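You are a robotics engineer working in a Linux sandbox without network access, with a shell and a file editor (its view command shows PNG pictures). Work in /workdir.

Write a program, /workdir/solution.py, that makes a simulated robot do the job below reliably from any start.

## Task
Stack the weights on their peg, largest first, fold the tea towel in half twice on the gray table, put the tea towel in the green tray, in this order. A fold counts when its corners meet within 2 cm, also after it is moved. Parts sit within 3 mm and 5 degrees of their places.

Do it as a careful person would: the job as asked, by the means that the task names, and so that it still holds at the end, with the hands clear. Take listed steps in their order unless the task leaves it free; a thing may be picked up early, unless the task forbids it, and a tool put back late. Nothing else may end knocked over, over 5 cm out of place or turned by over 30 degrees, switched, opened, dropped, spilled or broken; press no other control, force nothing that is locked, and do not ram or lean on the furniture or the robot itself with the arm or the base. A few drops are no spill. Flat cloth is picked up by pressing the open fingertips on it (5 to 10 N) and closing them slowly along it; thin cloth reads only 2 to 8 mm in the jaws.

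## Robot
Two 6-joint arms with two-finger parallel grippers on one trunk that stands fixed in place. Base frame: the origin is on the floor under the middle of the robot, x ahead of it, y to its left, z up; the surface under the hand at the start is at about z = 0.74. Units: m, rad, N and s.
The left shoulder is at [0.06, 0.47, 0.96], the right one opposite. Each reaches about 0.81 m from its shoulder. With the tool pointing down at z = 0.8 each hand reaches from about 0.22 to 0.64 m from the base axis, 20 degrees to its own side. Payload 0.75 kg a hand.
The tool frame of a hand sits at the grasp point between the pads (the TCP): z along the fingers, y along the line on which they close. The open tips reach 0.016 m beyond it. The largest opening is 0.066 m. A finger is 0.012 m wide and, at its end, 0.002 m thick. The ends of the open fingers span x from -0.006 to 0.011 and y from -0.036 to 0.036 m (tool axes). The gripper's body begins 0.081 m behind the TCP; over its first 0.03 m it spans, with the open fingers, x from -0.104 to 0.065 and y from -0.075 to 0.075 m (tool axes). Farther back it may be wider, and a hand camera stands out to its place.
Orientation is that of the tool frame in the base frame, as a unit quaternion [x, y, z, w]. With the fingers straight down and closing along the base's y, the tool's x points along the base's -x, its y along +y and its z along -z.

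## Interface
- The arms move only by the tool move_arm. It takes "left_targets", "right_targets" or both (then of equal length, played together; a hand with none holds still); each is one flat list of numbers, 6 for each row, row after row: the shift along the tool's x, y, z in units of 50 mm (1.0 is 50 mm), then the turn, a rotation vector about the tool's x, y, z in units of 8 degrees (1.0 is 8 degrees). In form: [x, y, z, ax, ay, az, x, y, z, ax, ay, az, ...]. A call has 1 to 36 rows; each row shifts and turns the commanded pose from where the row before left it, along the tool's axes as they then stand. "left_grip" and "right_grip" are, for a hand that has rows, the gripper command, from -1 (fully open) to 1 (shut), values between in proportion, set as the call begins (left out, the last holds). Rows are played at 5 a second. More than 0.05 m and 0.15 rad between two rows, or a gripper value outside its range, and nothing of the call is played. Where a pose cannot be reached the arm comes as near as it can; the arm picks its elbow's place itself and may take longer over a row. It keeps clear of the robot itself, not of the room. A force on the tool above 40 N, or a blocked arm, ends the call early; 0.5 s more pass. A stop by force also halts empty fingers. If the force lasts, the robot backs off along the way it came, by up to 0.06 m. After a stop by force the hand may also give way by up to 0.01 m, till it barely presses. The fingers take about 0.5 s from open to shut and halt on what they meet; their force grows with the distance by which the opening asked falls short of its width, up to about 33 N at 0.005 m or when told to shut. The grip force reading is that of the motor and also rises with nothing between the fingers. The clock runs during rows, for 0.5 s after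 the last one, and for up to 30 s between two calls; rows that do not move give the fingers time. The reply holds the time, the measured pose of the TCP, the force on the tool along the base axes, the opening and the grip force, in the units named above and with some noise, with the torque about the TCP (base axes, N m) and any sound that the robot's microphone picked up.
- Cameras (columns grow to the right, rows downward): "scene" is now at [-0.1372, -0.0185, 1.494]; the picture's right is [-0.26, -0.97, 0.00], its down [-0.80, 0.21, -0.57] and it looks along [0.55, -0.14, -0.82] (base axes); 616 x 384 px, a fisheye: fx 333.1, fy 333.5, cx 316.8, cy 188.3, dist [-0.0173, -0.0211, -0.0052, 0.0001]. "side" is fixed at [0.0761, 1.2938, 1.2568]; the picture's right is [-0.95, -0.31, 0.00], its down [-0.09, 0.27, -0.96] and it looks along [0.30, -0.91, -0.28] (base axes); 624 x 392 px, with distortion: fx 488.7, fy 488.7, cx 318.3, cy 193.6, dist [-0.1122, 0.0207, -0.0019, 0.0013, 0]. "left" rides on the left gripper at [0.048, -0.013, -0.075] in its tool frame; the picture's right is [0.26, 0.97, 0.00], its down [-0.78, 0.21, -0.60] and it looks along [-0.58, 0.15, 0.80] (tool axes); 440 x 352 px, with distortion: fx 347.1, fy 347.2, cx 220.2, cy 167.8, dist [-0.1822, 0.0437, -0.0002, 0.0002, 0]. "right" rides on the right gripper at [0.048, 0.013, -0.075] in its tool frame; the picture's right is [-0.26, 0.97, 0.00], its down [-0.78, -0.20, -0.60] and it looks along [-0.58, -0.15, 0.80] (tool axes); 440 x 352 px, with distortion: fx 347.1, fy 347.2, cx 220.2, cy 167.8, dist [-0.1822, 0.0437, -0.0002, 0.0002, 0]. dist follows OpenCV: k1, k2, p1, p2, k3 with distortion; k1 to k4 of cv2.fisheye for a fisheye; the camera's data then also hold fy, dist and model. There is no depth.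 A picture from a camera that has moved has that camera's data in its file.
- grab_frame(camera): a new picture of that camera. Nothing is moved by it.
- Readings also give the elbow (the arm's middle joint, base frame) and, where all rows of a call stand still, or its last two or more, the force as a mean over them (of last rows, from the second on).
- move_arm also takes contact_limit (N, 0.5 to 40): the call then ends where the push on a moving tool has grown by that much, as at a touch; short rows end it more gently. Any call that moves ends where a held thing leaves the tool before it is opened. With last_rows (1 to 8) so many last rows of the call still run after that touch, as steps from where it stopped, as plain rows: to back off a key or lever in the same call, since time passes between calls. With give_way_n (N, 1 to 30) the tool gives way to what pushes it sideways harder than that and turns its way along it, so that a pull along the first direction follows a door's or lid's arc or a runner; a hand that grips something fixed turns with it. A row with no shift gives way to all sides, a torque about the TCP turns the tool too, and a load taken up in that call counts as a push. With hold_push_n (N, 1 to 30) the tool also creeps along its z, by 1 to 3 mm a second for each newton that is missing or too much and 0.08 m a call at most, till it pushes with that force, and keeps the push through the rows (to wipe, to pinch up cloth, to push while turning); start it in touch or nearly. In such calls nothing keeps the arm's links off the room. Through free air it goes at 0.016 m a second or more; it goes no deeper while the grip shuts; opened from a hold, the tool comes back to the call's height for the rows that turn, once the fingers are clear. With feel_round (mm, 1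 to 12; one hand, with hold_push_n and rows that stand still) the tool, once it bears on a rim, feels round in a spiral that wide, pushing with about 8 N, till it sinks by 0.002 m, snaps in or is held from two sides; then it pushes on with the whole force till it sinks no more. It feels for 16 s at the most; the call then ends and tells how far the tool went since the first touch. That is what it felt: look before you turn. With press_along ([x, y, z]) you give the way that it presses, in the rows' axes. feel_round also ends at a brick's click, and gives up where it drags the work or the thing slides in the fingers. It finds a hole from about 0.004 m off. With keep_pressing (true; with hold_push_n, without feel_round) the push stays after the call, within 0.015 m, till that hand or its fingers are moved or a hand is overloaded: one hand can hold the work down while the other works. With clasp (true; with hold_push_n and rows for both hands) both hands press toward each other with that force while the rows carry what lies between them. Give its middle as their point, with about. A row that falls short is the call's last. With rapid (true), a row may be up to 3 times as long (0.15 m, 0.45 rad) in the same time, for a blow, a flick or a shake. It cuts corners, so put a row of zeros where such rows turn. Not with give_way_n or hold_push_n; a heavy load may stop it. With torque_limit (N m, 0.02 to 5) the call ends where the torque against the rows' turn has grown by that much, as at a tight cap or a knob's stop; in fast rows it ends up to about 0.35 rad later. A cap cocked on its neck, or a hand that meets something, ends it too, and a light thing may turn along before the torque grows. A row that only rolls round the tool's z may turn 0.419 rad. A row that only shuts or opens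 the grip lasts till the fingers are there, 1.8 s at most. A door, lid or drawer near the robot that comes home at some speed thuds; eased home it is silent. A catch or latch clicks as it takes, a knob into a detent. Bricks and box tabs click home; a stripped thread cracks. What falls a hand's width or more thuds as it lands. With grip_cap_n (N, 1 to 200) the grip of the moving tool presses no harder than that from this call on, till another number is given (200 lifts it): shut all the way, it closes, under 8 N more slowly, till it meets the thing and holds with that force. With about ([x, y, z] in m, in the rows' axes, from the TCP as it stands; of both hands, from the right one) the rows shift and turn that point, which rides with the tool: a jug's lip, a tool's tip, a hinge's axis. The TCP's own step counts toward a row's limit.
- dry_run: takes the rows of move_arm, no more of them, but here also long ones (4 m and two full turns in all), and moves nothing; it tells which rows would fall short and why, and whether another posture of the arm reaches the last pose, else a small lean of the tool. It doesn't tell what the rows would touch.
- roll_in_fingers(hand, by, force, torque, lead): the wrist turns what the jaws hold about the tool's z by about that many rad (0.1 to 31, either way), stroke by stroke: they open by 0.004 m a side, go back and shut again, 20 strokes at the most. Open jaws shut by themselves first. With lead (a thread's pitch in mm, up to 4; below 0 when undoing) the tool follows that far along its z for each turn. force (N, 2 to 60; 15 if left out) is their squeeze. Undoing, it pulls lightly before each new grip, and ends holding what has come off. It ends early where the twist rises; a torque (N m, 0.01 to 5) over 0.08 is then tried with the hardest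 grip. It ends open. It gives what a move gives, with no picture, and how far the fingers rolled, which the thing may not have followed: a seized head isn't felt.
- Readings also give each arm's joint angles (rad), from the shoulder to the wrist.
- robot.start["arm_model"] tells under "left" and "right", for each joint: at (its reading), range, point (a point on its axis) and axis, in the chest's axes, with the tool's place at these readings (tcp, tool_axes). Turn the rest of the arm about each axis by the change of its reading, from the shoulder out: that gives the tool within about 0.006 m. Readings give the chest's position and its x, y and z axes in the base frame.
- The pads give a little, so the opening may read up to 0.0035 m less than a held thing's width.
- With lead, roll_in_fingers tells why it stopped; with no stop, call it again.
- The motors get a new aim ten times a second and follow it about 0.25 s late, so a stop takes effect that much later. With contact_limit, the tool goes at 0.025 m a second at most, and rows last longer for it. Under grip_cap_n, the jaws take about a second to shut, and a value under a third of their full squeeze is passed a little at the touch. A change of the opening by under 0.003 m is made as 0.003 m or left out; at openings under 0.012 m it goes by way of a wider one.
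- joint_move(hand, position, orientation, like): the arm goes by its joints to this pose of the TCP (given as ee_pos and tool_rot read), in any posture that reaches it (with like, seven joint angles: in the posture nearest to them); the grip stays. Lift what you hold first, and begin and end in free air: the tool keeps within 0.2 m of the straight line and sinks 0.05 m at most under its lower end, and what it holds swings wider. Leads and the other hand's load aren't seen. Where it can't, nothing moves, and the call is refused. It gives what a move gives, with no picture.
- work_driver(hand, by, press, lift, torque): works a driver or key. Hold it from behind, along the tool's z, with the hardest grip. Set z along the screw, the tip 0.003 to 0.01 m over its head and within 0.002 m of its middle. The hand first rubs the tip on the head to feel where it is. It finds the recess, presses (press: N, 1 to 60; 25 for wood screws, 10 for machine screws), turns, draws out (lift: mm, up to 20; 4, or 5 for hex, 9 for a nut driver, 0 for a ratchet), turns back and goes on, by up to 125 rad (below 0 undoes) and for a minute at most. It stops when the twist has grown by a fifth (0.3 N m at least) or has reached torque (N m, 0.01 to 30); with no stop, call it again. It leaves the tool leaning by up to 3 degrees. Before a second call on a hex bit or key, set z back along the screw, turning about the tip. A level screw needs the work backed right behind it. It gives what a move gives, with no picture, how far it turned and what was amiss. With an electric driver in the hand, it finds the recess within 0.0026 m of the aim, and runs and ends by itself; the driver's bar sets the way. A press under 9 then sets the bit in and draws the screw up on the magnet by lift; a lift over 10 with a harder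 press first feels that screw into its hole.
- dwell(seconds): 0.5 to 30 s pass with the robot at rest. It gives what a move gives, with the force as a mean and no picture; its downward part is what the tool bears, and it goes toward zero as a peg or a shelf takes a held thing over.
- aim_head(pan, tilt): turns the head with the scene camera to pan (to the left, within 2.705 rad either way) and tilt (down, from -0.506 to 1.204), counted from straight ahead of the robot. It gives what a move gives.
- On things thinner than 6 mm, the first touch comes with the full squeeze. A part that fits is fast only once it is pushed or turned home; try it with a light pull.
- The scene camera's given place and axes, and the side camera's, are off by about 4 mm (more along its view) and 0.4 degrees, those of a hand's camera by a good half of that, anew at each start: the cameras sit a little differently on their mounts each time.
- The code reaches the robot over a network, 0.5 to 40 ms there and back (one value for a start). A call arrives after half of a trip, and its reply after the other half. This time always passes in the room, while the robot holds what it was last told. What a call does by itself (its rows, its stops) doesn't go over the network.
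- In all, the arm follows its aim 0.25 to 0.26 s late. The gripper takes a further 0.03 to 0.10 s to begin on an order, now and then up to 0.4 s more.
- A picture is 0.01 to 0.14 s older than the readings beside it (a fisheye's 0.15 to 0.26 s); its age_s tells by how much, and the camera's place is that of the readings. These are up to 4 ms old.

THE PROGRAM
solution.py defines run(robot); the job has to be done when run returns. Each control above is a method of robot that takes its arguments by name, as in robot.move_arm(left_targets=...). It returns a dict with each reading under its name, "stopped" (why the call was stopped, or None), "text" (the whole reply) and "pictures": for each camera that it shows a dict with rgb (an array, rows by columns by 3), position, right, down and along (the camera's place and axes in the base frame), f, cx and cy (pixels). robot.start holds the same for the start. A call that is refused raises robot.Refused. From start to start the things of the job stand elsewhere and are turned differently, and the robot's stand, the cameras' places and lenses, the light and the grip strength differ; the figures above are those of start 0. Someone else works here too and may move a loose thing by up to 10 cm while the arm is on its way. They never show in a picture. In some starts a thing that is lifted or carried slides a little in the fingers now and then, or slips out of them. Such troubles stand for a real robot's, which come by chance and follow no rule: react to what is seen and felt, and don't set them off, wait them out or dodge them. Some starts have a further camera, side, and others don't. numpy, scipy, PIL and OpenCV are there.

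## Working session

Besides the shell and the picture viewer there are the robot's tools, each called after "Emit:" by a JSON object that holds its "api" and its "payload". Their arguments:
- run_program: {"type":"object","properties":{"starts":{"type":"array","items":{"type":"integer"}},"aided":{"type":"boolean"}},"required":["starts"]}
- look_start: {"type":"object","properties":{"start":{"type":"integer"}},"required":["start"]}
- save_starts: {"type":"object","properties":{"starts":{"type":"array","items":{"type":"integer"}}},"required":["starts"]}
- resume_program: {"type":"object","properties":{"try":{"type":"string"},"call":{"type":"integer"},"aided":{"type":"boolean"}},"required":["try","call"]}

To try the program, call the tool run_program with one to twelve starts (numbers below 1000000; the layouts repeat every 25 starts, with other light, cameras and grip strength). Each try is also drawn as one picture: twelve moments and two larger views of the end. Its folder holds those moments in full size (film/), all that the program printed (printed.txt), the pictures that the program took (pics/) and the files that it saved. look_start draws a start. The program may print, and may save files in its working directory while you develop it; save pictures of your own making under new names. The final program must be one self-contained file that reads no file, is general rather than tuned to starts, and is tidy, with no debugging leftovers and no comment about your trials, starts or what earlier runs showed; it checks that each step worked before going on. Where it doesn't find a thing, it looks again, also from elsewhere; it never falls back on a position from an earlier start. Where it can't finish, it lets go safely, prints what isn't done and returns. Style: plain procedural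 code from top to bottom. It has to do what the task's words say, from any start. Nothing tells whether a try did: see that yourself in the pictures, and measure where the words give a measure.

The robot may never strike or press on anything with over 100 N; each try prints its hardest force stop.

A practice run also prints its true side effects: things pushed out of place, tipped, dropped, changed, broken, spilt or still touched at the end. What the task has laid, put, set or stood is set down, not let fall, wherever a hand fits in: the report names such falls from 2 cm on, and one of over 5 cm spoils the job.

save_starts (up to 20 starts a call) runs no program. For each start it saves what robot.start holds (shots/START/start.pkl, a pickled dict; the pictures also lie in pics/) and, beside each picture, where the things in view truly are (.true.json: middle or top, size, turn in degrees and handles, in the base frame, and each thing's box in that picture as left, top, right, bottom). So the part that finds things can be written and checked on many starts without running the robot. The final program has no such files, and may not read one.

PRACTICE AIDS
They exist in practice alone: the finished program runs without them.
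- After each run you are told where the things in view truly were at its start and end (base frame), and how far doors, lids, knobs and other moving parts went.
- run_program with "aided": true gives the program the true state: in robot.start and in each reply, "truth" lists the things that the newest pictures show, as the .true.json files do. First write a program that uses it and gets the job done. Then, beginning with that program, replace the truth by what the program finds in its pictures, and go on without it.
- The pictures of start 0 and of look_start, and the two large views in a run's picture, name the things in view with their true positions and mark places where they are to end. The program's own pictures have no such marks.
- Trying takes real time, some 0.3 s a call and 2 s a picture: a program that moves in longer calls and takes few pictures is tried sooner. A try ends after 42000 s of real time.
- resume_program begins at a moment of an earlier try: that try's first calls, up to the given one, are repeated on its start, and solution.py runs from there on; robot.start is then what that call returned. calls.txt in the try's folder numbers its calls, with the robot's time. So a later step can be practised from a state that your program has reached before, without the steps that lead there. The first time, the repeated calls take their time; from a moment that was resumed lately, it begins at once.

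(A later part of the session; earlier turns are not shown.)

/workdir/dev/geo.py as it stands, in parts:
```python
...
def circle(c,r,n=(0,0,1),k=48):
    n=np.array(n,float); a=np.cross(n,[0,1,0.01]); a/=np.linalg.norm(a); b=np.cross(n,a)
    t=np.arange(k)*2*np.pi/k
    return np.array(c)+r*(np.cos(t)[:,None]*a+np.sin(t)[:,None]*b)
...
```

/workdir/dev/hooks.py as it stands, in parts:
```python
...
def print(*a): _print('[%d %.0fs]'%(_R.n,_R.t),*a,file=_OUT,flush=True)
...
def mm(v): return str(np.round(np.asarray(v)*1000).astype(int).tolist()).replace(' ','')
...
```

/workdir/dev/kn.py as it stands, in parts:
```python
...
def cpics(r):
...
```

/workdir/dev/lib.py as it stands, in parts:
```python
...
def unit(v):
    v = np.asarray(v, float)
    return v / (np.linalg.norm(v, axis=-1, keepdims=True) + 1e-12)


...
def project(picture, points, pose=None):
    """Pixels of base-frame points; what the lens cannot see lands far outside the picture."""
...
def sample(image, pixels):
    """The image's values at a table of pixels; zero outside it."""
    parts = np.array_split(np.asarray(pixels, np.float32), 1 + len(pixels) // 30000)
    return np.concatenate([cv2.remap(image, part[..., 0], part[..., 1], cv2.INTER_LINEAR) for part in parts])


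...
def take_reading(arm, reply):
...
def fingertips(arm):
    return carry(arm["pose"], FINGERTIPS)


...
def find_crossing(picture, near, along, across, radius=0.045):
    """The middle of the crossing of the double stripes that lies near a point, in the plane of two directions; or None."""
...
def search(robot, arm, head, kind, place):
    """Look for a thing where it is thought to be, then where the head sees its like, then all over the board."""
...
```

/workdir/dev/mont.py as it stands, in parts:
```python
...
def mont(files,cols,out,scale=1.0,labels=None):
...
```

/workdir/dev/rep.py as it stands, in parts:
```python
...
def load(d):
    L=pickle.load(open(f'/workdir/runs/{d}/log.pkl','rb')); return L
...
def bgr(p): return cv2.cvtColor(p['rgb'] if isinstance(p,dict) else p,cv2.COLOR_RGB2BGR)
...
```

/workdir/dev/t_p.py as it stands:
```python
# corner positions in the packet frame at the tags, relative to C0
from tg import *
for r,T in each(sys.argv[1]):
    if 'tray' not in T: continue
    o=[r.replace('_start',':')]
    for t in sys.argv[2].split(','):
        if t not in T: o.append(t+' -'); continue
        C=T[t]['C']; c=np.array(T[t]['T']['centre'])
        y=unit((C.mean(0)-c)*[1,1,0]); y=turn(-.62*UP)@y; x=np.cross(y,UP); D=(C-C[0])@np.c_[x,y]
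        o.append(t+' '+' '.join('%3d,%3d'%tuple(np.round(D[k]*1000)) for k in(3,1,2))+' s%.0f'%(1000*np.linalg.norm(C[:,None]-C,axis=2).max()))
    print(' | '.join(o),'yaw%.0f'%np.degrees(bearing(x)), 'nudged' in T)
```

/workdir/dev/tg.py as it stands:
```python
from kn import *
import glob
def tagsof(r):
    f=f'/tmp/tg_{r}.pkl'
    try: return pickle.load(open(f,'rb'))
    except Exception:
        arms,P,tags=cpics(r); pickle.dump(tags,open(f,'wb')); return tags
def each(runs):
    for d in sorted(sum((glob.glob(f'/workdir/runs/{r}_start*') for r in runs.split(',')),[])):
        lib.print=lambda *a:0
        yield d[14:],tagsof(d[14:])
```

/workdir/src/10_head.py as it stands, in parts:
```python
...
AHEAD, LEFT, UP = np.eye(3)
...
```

```bash
cd /workdir/dev && python3 t_p.py 048 fold2,t-shut,tray; grep -h "\*\* down" ../runs/048_start*/out.txt | sed 's/.*\] \[\[/[[/' | tr '\n' ' '; echo; grep -h "\] aim" ../runs/048_start*/out.txt | cut -d' ' -f4- | tr '\n' ';'; echo; grep -H "stopped\|Not done\|sound\|heard\|PEG\|Traceback" ../runs/048_start*/out.txt | cut -c9-200; python3 t_ov.py 048 | head -9; grep -v "##\|crossing\|grasp\|box" ../runs/048_start157/out.txt | tail -28 | cut -c1-200
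```

```text
048:150 | fold2  -1,-13   8, -4   3,  3 s18 | t-shut  -1,-13   8, -4   3,  3 s18 | tray   1, -9   5, -6   0,  0 s11 yaw-10 False
048:152 | fold2   0,-12   7, -6   2, -1 s13 | t-shut   0,-12   7, -6   3,  0 s14 | tray   0,-16   7, -6   1, -2 s16 yaw-5 False
048:153 | fold2  -2,-12   7, -6   0, -1 s13 | t-shut  -1,-13   7, -7  -1, -3 s13 | tray  -1,-12   5, -7  -6,-10 s13 yaw17 False
048:154 | fold2   1,-12   9, -6   8,  0 s15 | t-shut   1,-13   9, -7   6, -3 s13 | tray   0,-14   6, -9   1,-10 s14 yaw9 False
048:155 | fold2  -2,-13   7, -7   2,  3 s18 | t-shut  -2,-13   8, -7   3,  3 s18 | tray  -2,-16   6, -5  -1,  1 s18 yaw4 False
048:156 | fold2   2,-13   6, -4   1, -2 s13 | t-shut   3,-12   6, -3   0, -1 s13 | tray   4,-14   5, -4  -4, -7 s14 yaw-8 False
048:160 | fold2   2,-12  -4, -7  -9, -1 s17 | t-shut   2,-12  -4, -7 -11, -4 s17 | tray   3,-12  -7, -7 -15, -8 s19 yaw-17 False
048:162 | fold2  -2,-13   7, -6   1,  0 s15 | t-shut  -1,-13   8, -6   0, -3 s13 | tray  -2,-16   8, -5  -1, -6 s16 yaw2 False
048:183 | fold2  -1,-13   9, -6   8,  1 s18 | t-shut  -2,-13   9, -7   8,  1 s18 | tray  -2,-15   7, -5   2, -1 s16 yaw23 False
048:184 | fold2  -2,-12  -4, -9  -9,  1 s16 | t-shut  -1,-13  -3,-10  -8,  0 s16 | tray  -2,-16  -7, -8 -12, -1 s19 yaw18 False
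048:190 | fold2   0,-13   9,-10   6, -6 s14 | t-shut   1,-14   9,-11   5, -7 s14 | tray   0,-14   7,-11   2,-11 s14 yaw-7 True
[[-1,1,1],[-1,0,1]] [[0,-1,0],[-2,-3,2]] [[0,0,2],[-2,-5,2]] [[-1,-1,-1],[2,2,1]] [[-1,0,0],[-2,-4,1]] [[-1,0,0],[-2,-5,2]] [[-1,0,0],[-3,-4,2]] [[0,1,0],[-3,-4,2]] [[1,0,1],[-2,-3,5]] [[0,1,0],[-2,-4,2]] [[0,1,0],[-1,-2,1]] 
[-1,-2,0] [-2,0,3];[-1,2,0] [-5,-1,2];[0,-1,0] [1,0,2];[1,-2,0] [1,0,2];[-3,0,0] [2,0,-3];[1,1,0] [3,0,2];[1,1,0] [10,1,-1];[2,-1,0] [5,0,3];[0,-2,0] [-3,0,0];[0,-1,0] [9,0,-9];[-1,-1,0] [0,0,1];
048_start152/out.txt:[118 164s]    [call 118 stopped: stopped in row 5 (left hand): the held thing left the tool; the commanded pose is now the measured one]
048_start155/out.txt:[173 229s]    [call 173 stopped: stopped in row 5 (left hand): the held thing left the tool; the commanded pose is now the measured one]
048_start156/out.txt:[79 106s]    [call 79 stopped: stopped in row 6 (left hand): the held thing left the tool; the commanded pose is now the measured one]
048_start156/out.txt:[145 194s]    [call 145 stopped: stopped in row 7 (left hand): the held thing left the tool; the commanded pose is now the measured one]
048_start156/out.txt:[145 194s]    [call 145 heard: thud]
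048_start156/out.txt:[219 297s]    [call 219 stopped: stopped in row 5 (left hand): the held thing left the tool; the commanded pose is now the measured one]
048_start157/out.txt:[149 203s]    [call 149 stopped: stopped in row 9 (left hand): the held thing left the tool; the commanded pose is now the measured one]
048_start157/out.txt:[149 203s]    [call 149 heard: thud]
048_start157/out.txt:[272 362s] PEG NOT SEEN
048_start157/out.txt:[273 365s]    [call 273 stopped: stopped in row 7 (left hand): the force on the tool changed by as much as was asked; the commanded pose now lies on the row's line, as far
048_start157/out.txt:[377 478s] Not done: folding the tea towel, putting the tea towel in the tray (the right hand missed the towel's end).
048_start183/out.txt:[115 164s]    [call 115 stopped: stopped in row 6 (left hand): the held thing left the tool; the commanded pose is now the measured one]
048_start183/out.txt:[259 358s]    [call 259 stopped: stopped in row 7 (left hand): the held thing left the tool; the commanded pose is now the measured one]
048_start190/out.txt:[163 221s]    [call 163 stopped: stopped in row 6 (left hand): the force on the tool changed by as much as was asked; the commanded pose now lies on the row's line, as far
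048_start190/out.txt:[258 333s] PEG NOT SEEN
048_start190/out.txt:[259 335s]    [call 259 stopped: stopped in row 6 (left hand): the force on the tool changed by as much as was asked; the commanded pose now lies on the row's line, as far
048_start190/out.txt:[260 337s]    [call 260 stopped: stopped in row 6 (left hand): the force on the tool changed by as much as was asked; the commanded pose now lies on the row's line, as far
048_start190 purple -6.4 true in hand axes [-0.8  1.8] true-est [0.5 0.6]
048_start190 purple -17.5 true in hand axes [-1.7  1.5] true-est [2.2 1.2]
60 first tries, ok 0.9833333333333333
-50 -25 1 mean [ 1.8  0.2 -1.  -0.2] sd [0. 0. 0. 0.] ok 1.0
-25 -18 1 mean [ 0.9 -0.3 -0.9 -0.3] sd [0. 0. 0. 0.] ok 1.0
-18 -11 12 mean [1.9 0.  0.3 0.1] sd [0.9 0.3 1.1 0.5] ok 1.0
-11 -4 45 mean [ 0.4  0.  -0.5 -0.1] sd [0.7 0.5 0.8 0.6] ok 0.98
-4 20 1 mean [0.4 0.7 1.9 0.7] sd [0. 0. 0. 0.] ok 1.0
blue 12 mean [-0.1 -0.2 -0.8 -0.1] sd [0.7 0.5 0.7 0.6] ok 1.0
[281 376s] fit [0.8  0.94 0.57] [-2.7  2.4 -1.4] [-2.4  0.1]
[285 382s] fit [0.95] [-0.1 -0.3  1.1] [-0.8  0.5]
[287 386s] rucks [2,1]
[287 386s] gaps [12,16,16,20,24,28]
[287 386s] gaps [302,320,334,343,348,348]
[289 386s] ** flat pairs [[-316,9,0],[-316,9,-1]] e [-2,444,-1] spread 553 at [467,322] 0.743 1.0 [65.9, 65.9] [[470,307,740],[473,-104,740]]
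[300 404s] ** pinch pairs [[-277,5,0],[-274,5,-1]] e [-6,443,-1] spread 529 at [464,322] 0.756 0.91 [4.9, 4.9] 
[300 404s] plan 0.2360000000000001 0.25999999999999995 -0.1402704159470348 -0.13027041594703478 0.03985483795876019
[304 412s] ** hang pairs [[-1,6,-1],[-9,11,14]] e [9,440,-18] spread 448 at [210,304] 0.952 0.12 [1.9, 2.2] [[209,296,939],[213,-112,943]]
[307 416s] ** fold1 pairs [[-1,7,1],[11,8,2]] e [5,442,0] spread 450 at [274,310] 0.769 0.49 [1.9, 2.4] 
[316 430s] ** r-open pairs [[0,8,1],[-16,84,11]] e [38,403,-5] spread 450 at [282,298] 0.877 0.36 [2.2, 55.4] 
[320 433s] ** r-mid pairs [[0,8,1],[-17,82,12]] e [39,404,-6] spread 450 at [282,298] 0.877 0.36 [2.2, 18.4] 
[323 435s] ** r-in pairs [[0,8,1],[-15,84,12]] e [38,403,-5] spread 450 at [282,298] 0.877 0.36 [2.2, 18.4] 
[327 437s] ** r-shut pairs [[0,8,1],[-17,87,12]] e [39,401,-5] spread 450 at [282,298] 0.877 0.36 [2.2, 1.6] 
[332 442s] ** r-open pairs [[0,8,1],[-16,81,12]] e [39,404,-5] spread 450 at [282,298] 0.877 0.36 [2.2, 54.8] 
[336 445s] ** r-mid pairs [[0,8,1],[-12,90,12]] e [38,400,-6] spread 450 at [282,298] 0.877 0.36 [2.2, 17.8] 
[339 447s] ** r-in pairs [[0,8,1],[-12,86,10]] e [37,402,-4] spread 450 at [282,298] 0.877 0.36 [2.2, 17.8] 
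[343 449s] ** r-shut pairs [[0,8,1],[-12,92,10]] e [38,399,-4] spread 450 at [282,298] 0.876 0.36 [2.2, 1.6] 
[348 454s] ** r-open pairs [[0,8,1],[-11,85,10]] e [37,402,-4] spread 450 at [282,298] 0.876 0.36 [2.2, 54.8] 
[352 458s] ** r-mid pairs [[0,8,1],[20,127,15]] e [22,382,-7] spread 450 at [282,298] 0.876 0.36 [2.2, 17.8] 
[355 460s] ** r-in pairs [[0,8,1],[-6,95,8]] e [36,398,-3] spread 450 at [282,298] 0.875 0.36 [2.2, 17.8] 
[359 462s] ** r-shut pairs [[0,8,1],[-4,104,8]] e [35,393,-3] spread 450 at [282,298] 0.875 0.36 [2.2, 1.6] 
[364 467s] ** r-open pairs [[0,8,1],[-5,97,7]] e [34,396,-3] spread 450 at [282,298] 0.875 0.36 [2.2, 54.8] 
[368 470s] ** r-mid pairs [[0,8,1],[-12,89,10]] e [39,400,-4] spread 450 at [282,298] 0.875 0.36 [2.2, 17.8] 
[371 472s] ** r-in pairs [[0,8,1],[-4,95,7]] e [35,398,-3] spread 450 at [282,298] 0.875 0.36 [2.2, 17.8] 
[375 474s] ** r-shut pairs [[0,7,1],[-5,97,7]] e [36,396,-3] spread 449 at [282,298] 0.875 0.36 [2.2, 1.6] 
[377 478s] Not done: folding the tea towel, putting the tea towel in the tray (the right hand missed the towel's end).
[380 491s] real 1580 s, cpu 45 s
```

```bash
cd /workdir/dev && cat > t_v.py <<'E'
# t_v.py cam scale cols run:call,call.. : pictures of a dev run, newest at or before these calls
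from kn import *
ims=[];lab=[]
for a in sys.argv[4:]:
    r,cs=a.split(':'); L=load(r); C=[x for x in L[1:] if x[0]!='note']
    import re
    tags={}
    for l in open(f'/workdir/runs/{r}/out.txt'):
        m=re.match(r'\[(\d+) \S+ \*\* (\S+)',l)
        if m: tags.setdefault(m[2],int(m[1]))
    for c in cs.split(','):
        n=tags[c] if c in tags else int(c)
        for cam in sys.argv[1].split(','):
            p=[x[2]['pictures'][cam] for x in C[:n] if x[0]=='grab_frame' and cam in x[2]['pictures']][-1]; im=bgr(p)
            if cam=='scene': im=cv2.resize(im[110:300,170:408],(440,352),interpolation=cv2.INTER_CUBIC)
            ims.append(im); lab.append(r[9:]+':'+c)
mont(ims,int(sys.argv[3]),'/workdir/view/a.png',float(sys.argv[2]),lab)
E
python3 t_v.py scene,right .8 4 048_start157:fold1,r-open,r-mid,r-shut 048_start190:fold1,r-open
```

```text
(no output)
```

View /workdir/view/a.png

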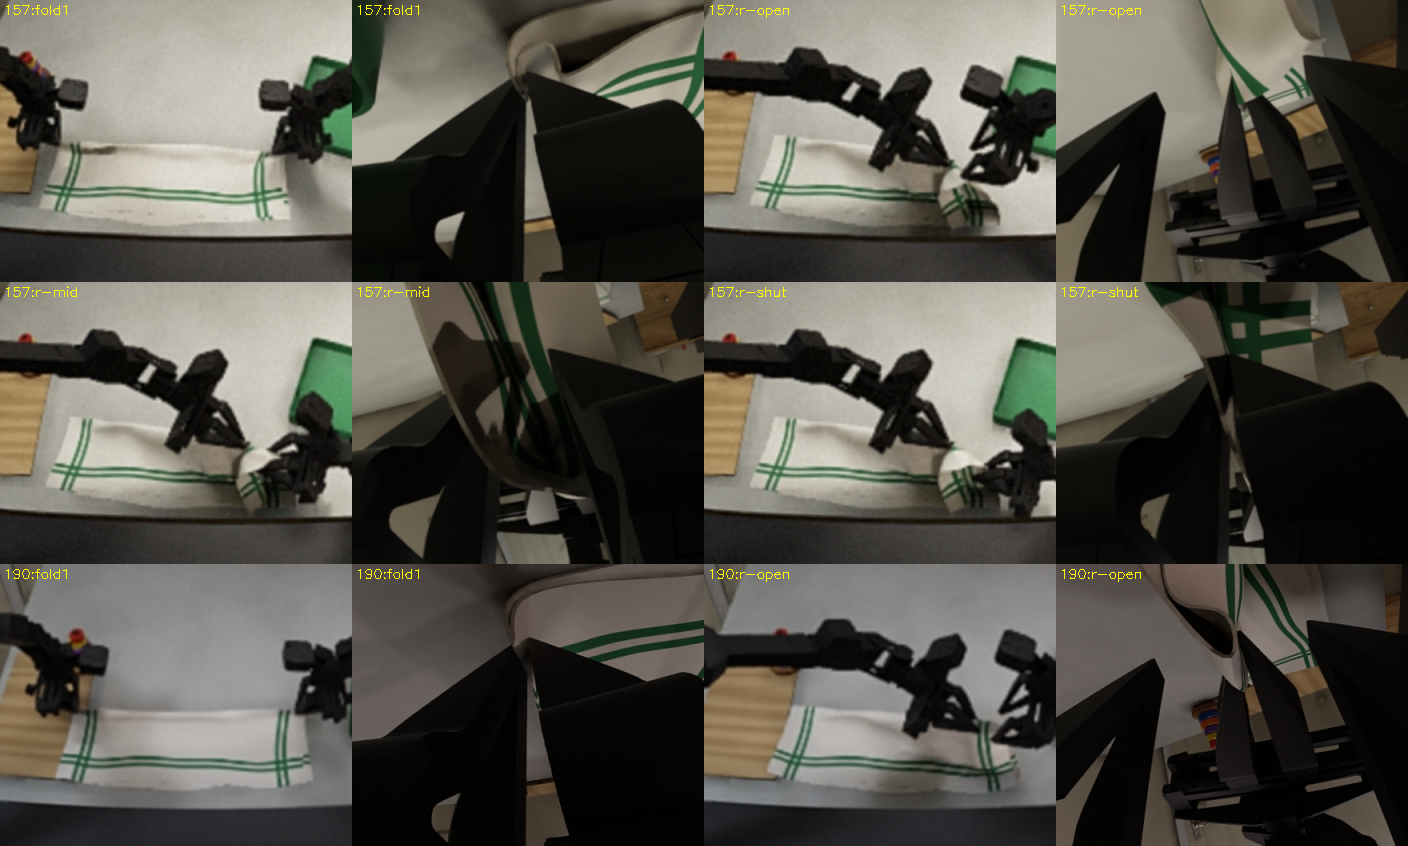

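```bash
cd /workdir/dev && cat > t_pin.py <<'E'
from tg import *
for r,T in each(sys.argv[1]):
    if 'r-open' not in T: continue
    F,P,H,G=(T[k]['C'] for k in('flat','pinch','hang','fold1'))
    import re
    l=[x for x in open(f'/workdir/runs/{r}/out.txt') if '** r-open' in x]; ro=re.search(r'pairs \[\[.*?\],(\[.*?\])',l[0])[1]
    w=lambda t:'%.1f/%.1f'%tuple(a['width']*1000 for a in T[t]['arms'])
    tips=[fingertips(a) for a in T['pinch']['arms']]
    print(r[:3],r[9:],'move L',mm([(P-F)[0,0],(P-F)[3,0]]),'R',mm([(P-F)[1,0],(P-F)[2,0]]),'tip',mm([tips[0][0]-(F[0,0]+F[3,0])/2,tips[1][0]-(F[1,0]+F[2,0])/2]),mm([(F[0,1]+F[3,1])/2-tips[0][1],tips[1][1]-(F[1,1]+F[2,1])/2]),'F',[int(a['force'][2]) for a in T['pinch']['arms']],w('pinch'),w('hang'),'hang dz',mm([(H[0]-H[3])[2],(H[1]-H[2])[2]]),'f1',mm((G[0]-G[3])[:2]),mm((G[1]-G[2])[:2]),'open',ro,len(l))
E
python3 t_pin.py 037,045,047,048
```

```text
037 52 move L [19,-22] R [19,-19] tip [-2,-3] [12,20] F [11, 14] 4.3/5.0 2.0/2.2 hang dz [0,1] f1 [1,12] [-1,14] open [1,14,0] 1
037 54 move L [18,-20] R [17,-21] tip [4,0] [12,19] F [12, 11] 5.7/5.1 1.9/2.4 hang dz [3,1] f1 [2,15] [-8,14] open [-2,14,-2] 2
037 56 move L [15,-24] R [21,-18] tip [-1,7] [15,20] F [13, 15] 3.9/4.4 2.1/1.8 hang dz [0,1] f1 [-2,12] [-4,13] open [-28,8,9] 1
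037 68 move L [18,-20] R [21,-21] tip [1,-4] [15,17] F [16, 10] 6.1/4.9 1.9/2.3 hang dz [1,1] f1 [0,11] [-1,12] open [-32,10,14] 1
037 69 move L [17,-23] R [20,-18] tip [1,5] [13,18] F [16, 12] 3.4/4.0 2.7/2.1 hang dz [2,-1] f1 [1,13] [-3,14] open [0,14,0] 1
037 71 move L [18,-23] R [18,-19] tip [-4,2] [14,15] F [14, 12] 4.8/4.4 1.9/2.4 hang dz [3,0] f1 [2,13] [-1,13] open [-29,7,13] 1
037 72 move L [18,-20] R [19,-21] tip [-2,-4] [13,15] F [15, 12] 6.8/3.1 1.6/2.5 hang dz [3,0] f1 [0,13] [-2,13] open [0,13,-2] 1
037 84 move L [15,-24] R [23,-17] tip [-6,6] [14,18] F [15, 15] 5.2/3.2 2.3/2.6 hang dz [2,-1] f1 [1,12] [-2,14] open [0,14,0] 1
037 90 move L [18,-20] R [19,-20] tip [4,0] [18,16] F [13, 7] 4.8/3.2 2.2/2.4 hang dz [-1,-1] f1 [0,15] [-9,14] open [-24,12,4] 1
045 100 move L [20,-21] R [19,-22] tip [2,1] [15,15] F [18, 9] 2.2/2.4 2.0/2.4 hang dz [1,0] f1 [2,11] [0,12] open [-25,11,10] 1
045 102 move L [18,-20] R [19,-21] tip [-3,-5] [11,18] F [13, 13] 4.1/4.8 2.2/2.2 hang dz [1,1] f1 [0,11] [-1,12] open [-27,10,10] 1
045 105 move L [18,-21] R [21,-17] tip [7,12] [12,17] F [14, 15] 5.0/2.4 1.8/2.4 hang dz [3,0] f1 [2,13] [-1,14] open [0,14,0] 1
045 108 move L [19,-20] R [19,-20] tip [6,-1] [13,15] F [17, 12] 4.8/4.4 2.0/2.4 hang dz [2,-1] f1 [1,12] [-1,13] open [-21,11,9] 1
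045 109 move L [16,-25] R [22,-15] tip [-6,7] [14,17] F [16, 15] 5.4/3.8 1.9/2.2 hang dz [2,-1] f1 [0,13] [-4,14] open [-2,14,0] 1
045 110 move L [19,-20] R [22,-18] tip [-8,-3] [11,18] F [17, 12] 3.6/4.0 1.7/2.3 hang dz [2,0] f1 [-4,13] [-8,15] open [-3,14,-2] 1
045 113 move L [18,-20] R [20,-20] tip [3,0] [16,16] F [14, 16] 3.7/2.2 2.0/2.2 hang dz [-1,1] f1 [0,14] [-4,13] open [-1,14,-2] 1
045 114 move L [18,-22] R [19,-19] tip [-1,4] [13,16] F [13, 11] 2.8/4.4 2.6/2.4 hang dz [1,1] f1 [2,11] [-1,13] open [-25,12,10] 1
045 115 move L [19,-23] R [22,-16] tip [1,2] [14,20] F [17, 13] 5.5/4.4 2.0/2.0 hang dz [0,1] f1 [-2,12] [-5,13] open [-33,6,9] 1
045 117 move L [18,-21] R [20,-18] tip [1,1] [11,19] F [13, 16] 4.5/4.5 2.2/1.9 hang dz [2,0] f1 [2,12] [-1,13] open [-28,9,10] 1
045 121 move L [16,-23] R [22,-16] tip [-4,6] [17,17] F [16, 14] 4.2/2.3 2.3/2.3 hang dz [2,0] f1 [2,11] [-1,12] open [-5,13,0] 1
045 123 move L [19,-22] R [21,-19] tip [-4,2] [13,20] F [17, 17] 5.6/4.4 1.9/2.0 hang dz [2,-1] f1 [3,13] [-3,13] open [-28,8,10] 1
047 126 move L [19,-22] R [18,-22] tip [4,1] [15,14] F [12, 14] 5.0/2.8 2.2/2.8 hang dz [2,-1] f1 [1,12] [-2,12] open [-31,9,11] 1
047 144 move L [17,-22] R [20,-19] tip [3,4] [13,15] F [15, 12] 5.0/4.7 1.8/2.2 hang dz [1,-1] f1 [1,13] [-4,13] open [-17,14,4] 1
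047 149 move L [18,-21] R [20,-19] tip [-3,0] [13,17] F [10, 11] 4.1/3.5 2.1/2.5 hang dz [2,0] f1 [1,13] [-2,12] open [0,13,-2] 1
047 151 move L [18,-21] R [19,-22] tip [3,-1] [15,16] F [11, 16] 3.4/2.2 2.1/2.2 hang dz [2,-4] f1 [1,14] [-8,13] open [-27,11,8] 1
047 156 move L [12,-22] R [22,-18] tip [-4,8] [14,20] F [13, 14] 1.7/4.6 1.7/2.0 hang dz [2,1] f1 [-1,12] [-2,14] open [1,13,-1] 1
047 158 move L [18,-20] R [19,-22] tip [3,-3] [14,15] F [15, 10] 2.5/5.9 2.5/2.2 hang dz [2,-2] f1 [2,14] [-6,13] open [-2,14,-3] 1
047 159 move L [17,-22] R [20,-18] tip [-3,6] [14,14] F [10, 11] 4.6/2.3 2.0/2.3 hang dz [2,-1] f1 [2,12] [-1,13] open [-1,14,-1] 1
047 161 move L [19,-20] R [22,-16] tip [0,3] [12,20] F [16, 10] 4.3/3.8 1.9/1.9 hang dz [1,1] f1 [-3,12] [-4,13] open [-26,11,10] 1
047 165 move L [18,-22] R [22,-20] tip [0,1] [15,16] F [14, 12] 5.2/4.1 1.8/2.3 hang dz [-1,-1] f1 [-3,12] [-7,13] open [-14,14,3] 1
047 169 move L [17,-24] R [21,-19] tip [2,7] [16,18] F [16, 16] 4.3/5.4 1.8/2.2 hang dz [1,0] f1 [1,13] [-2,13] open [0,13,-2] 1
047 173 move L [17,-18] R [21,-18] tip [1,1] [13,18] F [19, 13] 5.0/6.2 2.0/2.2 hang dz [3,-1] f1 [2,13] [-2,13] open [0,13,-1] 1
047 174 move L [20,-22] R [21,-19] tip [3,3] [15,12] F [12, 13] 3.1/3.9 2.5/2.5 hang dz [3,0] f1 [0,14] [-6,14] open [-3,14,0] 1
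048 150 move L [15,-20] R [23,-18] tip [4,5] [17,18] F [14, 13] 5.1/3.9 2.3/2.0 hang dz [3,1] f1 [2,12] [-1,14] open [-2,15,-2] 1
048 152 move L [16,-22] R [18,-21] tip [-4,-4] [13,20] F [14, 13] 4.9/3.1 1.8/2.5 hang dz [0,1] f1 [0,12] [0,12] open [-30,9,10] 1
048 153 move L [18,-20] R [21,-19] tip [-1,0] [9,20] F [13, 11] 3.8/3.8 2.1/2.1 hang dz [1,1] f1 [1,12] [0,14] open [-28,9,11] 1
048 154 move L [17,-22] R [22,-16] tip [2,5] [13,17] F [14, 13] 4.1/2.3 2.3/2.3 hang dz [1,-3] f1 [-2,12] [-8,13] open [-24,12,4] 1
048 155 move L [19,-18] R [22,-21] tip [10,10] [14,15] F [12, 14] 2.2/2.4 2.2/2.4 hang dz [2,-1] f1 [2,12] [-1,13] open [0,14,1] 1
048 156 move L [18,-21] R [20,-21] tip [1,6] [14,20] F [15, 12] 4.9/3.8 1.7/2.0 hang dz [1,1] f1 [-2,12] [-4,13] open [-11,14,2] 1
048 157 move L [16,-23] R [21,-21] tip [-1,1] [14,21] F [15, 13] 4.9/4.9 1.9/2.2 hang dz [-1,14] f1 [-1,7] [11,8] open [-16,84,11] 4
048 160 move L [11,-25] R [20,-20] tip [-10,-6] [11,17] F [13, 13] 2.0/5.3 2.0/2.2 hang dz [1,0] f1 [-1,10] [-4,11] open [-2,13,-2] 1
048 162 move L [20,-23] R [19,-21] tip [-1,-3] [16,18] F [12, 15] 5.4/4.8 2.2/2.0 hang dz [3,-1] f1 [2,13] [-3,13] open [-29,8,9] 1
048 183 move L [18,-20] R [18,-21] tip [5,-3] [14,17] F [14, 16] 4.8/4.8 2.1/2.4 hang dz [2,-2] f1 [1,13] [-6,14] open [-1,14,-3] 1
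048 184 move L [16,-21] R [21,-19] tip [-7,4] [15,15] F [9, 14] 4.7/4.7 1.8/2.5 hang dz [1,-1] f1 [2,12] [-1,13] open [-1,13,-1] 1
048 190 move L [19,-23] R [18,-20] tip [1,-1] [14,13] F [15, 12] 2.1/4.4 2.1/2.5 hang dz [0,-1] f1 [-2,13] [-7,12] open [-22,10,9] 1
```

```bash
cd /workdir/dev && python3 t_v.py right .8 4 048_start157:pinch,hang 048_start152:pinch,hang 048_start153:pinch,hang 048_start156:pinch,hang 048_start190:pinch,hang 048_start183:pinch,hang
```

```text
(no output)
```

View /workdir/view/a.png

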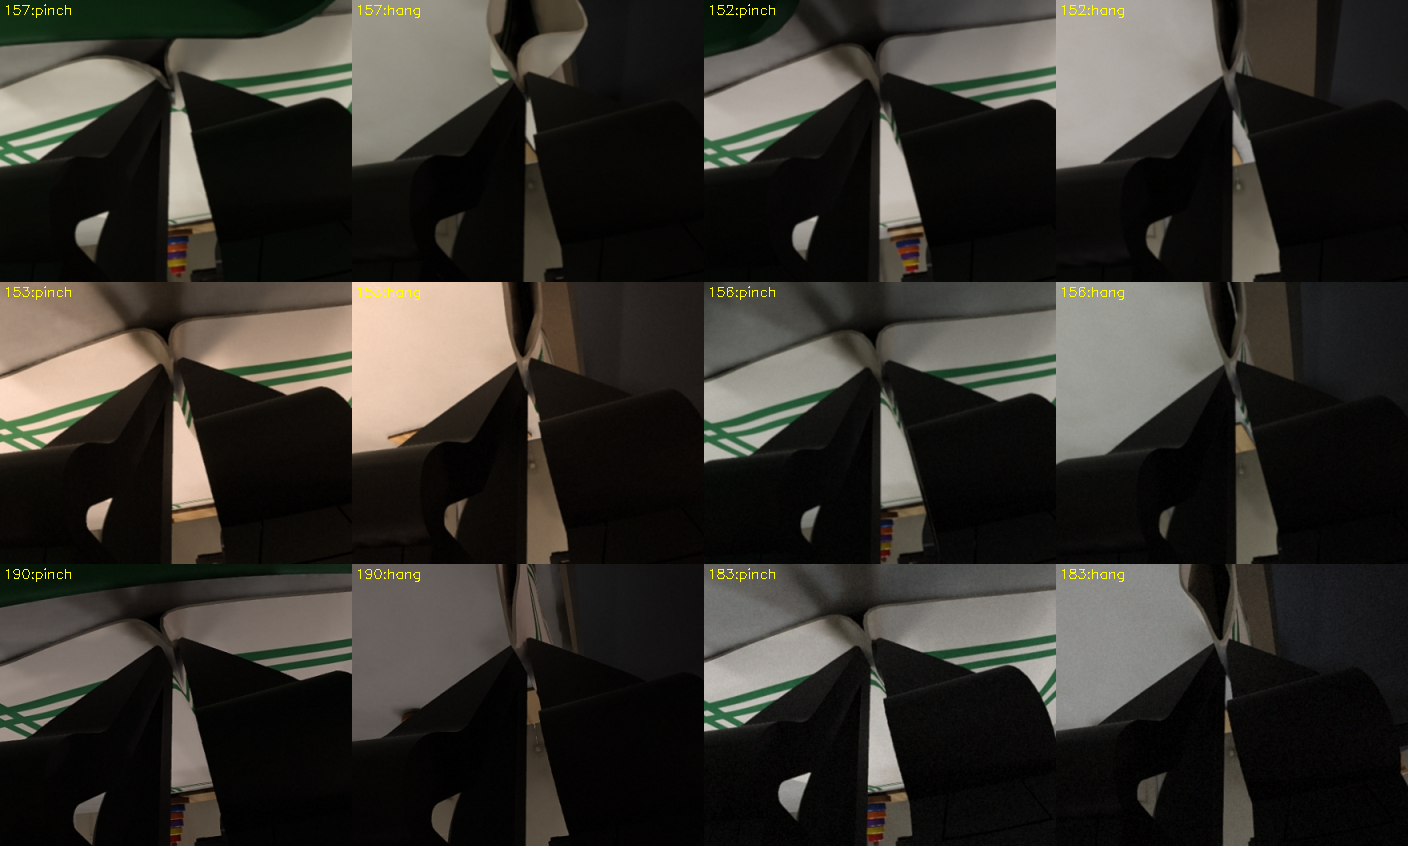

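```bash
cd /workdir/dev && grep -n "def project" -A22 ../src/20_geom.py | head -60; grep -n "def finger_mask" -A14 ../src/*.py; cat > t_rg.py <<'E'
from tg import *
ims=[];lab=[]
for r,T in each(sys.argv[1]):
    if 'pinch' not in T: continue
    p=T['pinch']['right']; im=bgr(p)[50:210,160:280]; ims.append(im); lab.append(r[9:])
mont(ims,12,'/workdir/view/a.png',1,lab)
E
python3 t_rg.py 037,045,047,048
```

```text
72:def project(picture, points, pose=None):
73-    """Pixels of base-frame points; what the lens cannot see lands far outside the picture."""
74-    pose = picture["pose"] if pose is None else pose
75-    local = (np.asarray(points) - pose[:3, 3]) @ pose[:3, :3]
76-    depth = np.maximum(local[..., 2], 1e-4)
77-    x, y, k = local[..., 0] / depth, local[..., 1] / depth, picture["dist"]
78-    r2 = x * x + y * y + 1e-12
79-    if picture["model"] == "fisheye":
80-        t = np.arctan(np.sqrt(r2))
81-        gain = t * np.polyval([k[3], k[2], k[1], k[0], 1.0], t * t) / np.sqrt(r2)
82-        u, v = x * gain, y * gain
83-    else:
84-        x, y, r2 = np.clip(x, -3, 3), np.clip(y, -3, 3), np.minimum(r2, 2.0)
85-        gain = 1 + r2 * (k[0] + r2 * (k[1] + r2 * k[4]))
86-        u = x * gain + 2 * k[2] * x * y + k[3] * (r2 + 2 * x * x)
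87-        v = y * gain + k[2] * (r2 + 2 * y * y) + 2 * k[3] * x * y
88-    return np.stack([u * picture["f"] + picture["cx"], v * picture["fy"] + picture["cy"]], -1)
89-
90-
91-def rays(picture, pixels, pose=None):
92-    pose = picture["pose"] if pose is None else pose
93-    lens = np.array([[picture["f"], 0, picture["cx"]], [0, picture["fy"], picture["cy"]], [0, 0, 1.0]])
94-    pixels, k = np.asarray(pixels, float).reshape(-1, 1, 2), np.asarray(picture["dist"], float)
../src/40_calib.py:3:def finger_mask(picture):
../src/40_calib.py-4-    """The robot's own black parts in a picture, with a margin."""
../src/40_calib.py-5-    rgb = cv2.GaussianBlur(picture["rgb"], (0, 0), 1.0).astype(np.float32)
../src/40_calib.py-6-    level = np.percentile(rgb.max(2), 90)
../src/40_calib.py-7-    dark = (rgb.max(2) < 0.33 * level) & (np.ptp(rgb, axis=2) < 0.3 * rgb.max(2) + 4)
../src/40_calib.py-8-    dark = cv2.morphologyEx(dark.astype(np.uint8), cv2.MORPH_OPEN, np.ones((3, 3)))
../src/40_calib.py-9-    _, labels, stats, _ = cv2.connectedComponentsWithStats(dark)
../src/40_calib.py-10-    return cv2.dilate(dark * (stats[labels, 4] > 2500), np.ones((7, 7))) > 0
../src/40_calib.py-11-
../src/40_calib.py-12-
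../src/40_calib.py-13-def stripe_equations(pictures, towel, blur):
../src/40_calib.py-14-    """Normal equations for the shifts and turns of all cameras that make their views of the stripes agree."""
../src/40_calib.py-15-    cell = min(0.003, 0.75 * blur)
../src/40_calib.py-16-    extent = towel["half"] @ np.abs(towel["axes"]) + 2 * blur
../src/40_calib.py-17-    grid = table_grid(towel["middle"] - extent, towel["middle"] + extent, cell)
```

View /workdir/view/a.png

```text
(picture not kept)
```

```bash
cd /workdir/dev && for s in 160 184; do grep -B2 -A5 "\] out " ../runs/048_start$s/out.txt | cut -c1-150; done; cat > t_hc.py <<'E'
# rectified views of the held end at the two looks
from tg import *
import re
D=[]
for r,T in each(sys.argv[1]):
    if 'half' not in T: continue
    arms,P,_=cpics(r); txt=open(f'/workdir/runs/{r}/out.txt').read(); m=re.search(r'\[(\d+) \S+ out (\S+) held',txt); n=int(m[1]); out=unit(np.array(eval(m[2]),float))
    L=load(r); C=[x for x in L[1:] if x[0]!='note']; take_reading(arms[1],C[n-2][2]); p=[p for p in P if p['hand']=='left' and p['call']<=n][-1]
    strip=lambda p:{k:v for k,v in p.items() if k!='T'}
    D.append((r,out,strip(p),fingertips(arms[1]),strip(T['half']['left']),fingertips(T['half']['arms'][1])))
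pickle.dump(D,open('/tmp/hc.pkl','wb'))
E
python3 t_hc.py 037,045,047,048; cat > t_hc2.py <<'E'
from kn import *
D=pickle.load(open('/tmp/hc.pkl','rb')); ims=[];lab=[]; lib.print=lambda *a:0
for r,out,p0,t0,p1,t1 in D[-23:]:
    ac=np.cross(UP,out)
    for p,t in((p0,t0),(p1,t1)):
        u=t-.0275*ac-.017*UP; g=u+np.arange(-.05,.05,.0007)[None,:,None]*ac+np.arange(.05,-.05,-.0007)[:,None,None]*UP
        im=sample(bgr(p),project(p,g)); im=np.clip(im*(230/np.percentile(im,97)),0,255).astype(np.uint8); c=find_crossing(p,u,UP,ac,.02)
        if c is not None: cv2.circle(im,(int(((c-u)@ac+.05)/.0007),int((.05-(c-u)[2])/.0007)),2,(0,0,255),-1)
        ims.append(im); lab.append(r[9:])
mont(ims,10,'/workdir/view/a.png',1,lab)
E
python3 t_hc2.py
```

```text
[338 452s] ** up pairs [[-1,12,0],[2,12,-4]] e [-16,286,-259] spread 396 at [312,-50] 1.008 0.34 [66.0, 2.2] 
[341 455s] crossing 0.43 [ 379.3 -229.7  874.3] [15.9  1.4 -2. ]
[341 455s] out [85,-996,0] held [16,1,-2]
[345 458s] ** half pairs [[-1,12,0],[11,16,-14]] e [3,86,-112] spread 156 at [312,-50] 0.861 0.28 [66.0, 2.2] 
[345 458s] crossing 0.26 [ 350.4 -151.2  813. ] [-6.  -0.5  1. ]
[346 458s] crossing 0.36 [347.  -89.6 743. ] [ 0. -0.  0.]
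[346 458s] crossing 0.45 [347.9 -88.6 743. ] [0.9 1.1 0. ]
[346 458s] aim [1,1,0] [10,1,-1]
[305 387s] ** up pairs [[2,13,0],[0,14,-6]] e [-6,292,-257] spread 401 at [255,-2] 1.01 0.34 [66.0, 2.2] 
[308 390s] crossing 0.48 [ 314.6 -187.4  869.2] [ 4.   0.2 -6. ]
[308 390s] out [55,-998,0] held [4,0,-6]
[312 393s] ** half pairs [[2,13,0],[40,57,-39]] e [-24,93,-101] spread 176 at [255,-2] 0.863 0.28 [66.0, 2.2] 
[312 393s] crossing 0.32 [ 309.9 -110.6  807.5] [ 5.   0.3 -3. ]
[313 393s] crossing 0.4 [297.  -47.7 743. ] [ 0. -0.  0.]
[313 393s] crossing 0.48 [297.1 -48.7 743. ] [ 0.1 -1.   0. ]
[313 393s] aim [0,-1,0] [9,0,-9]
```

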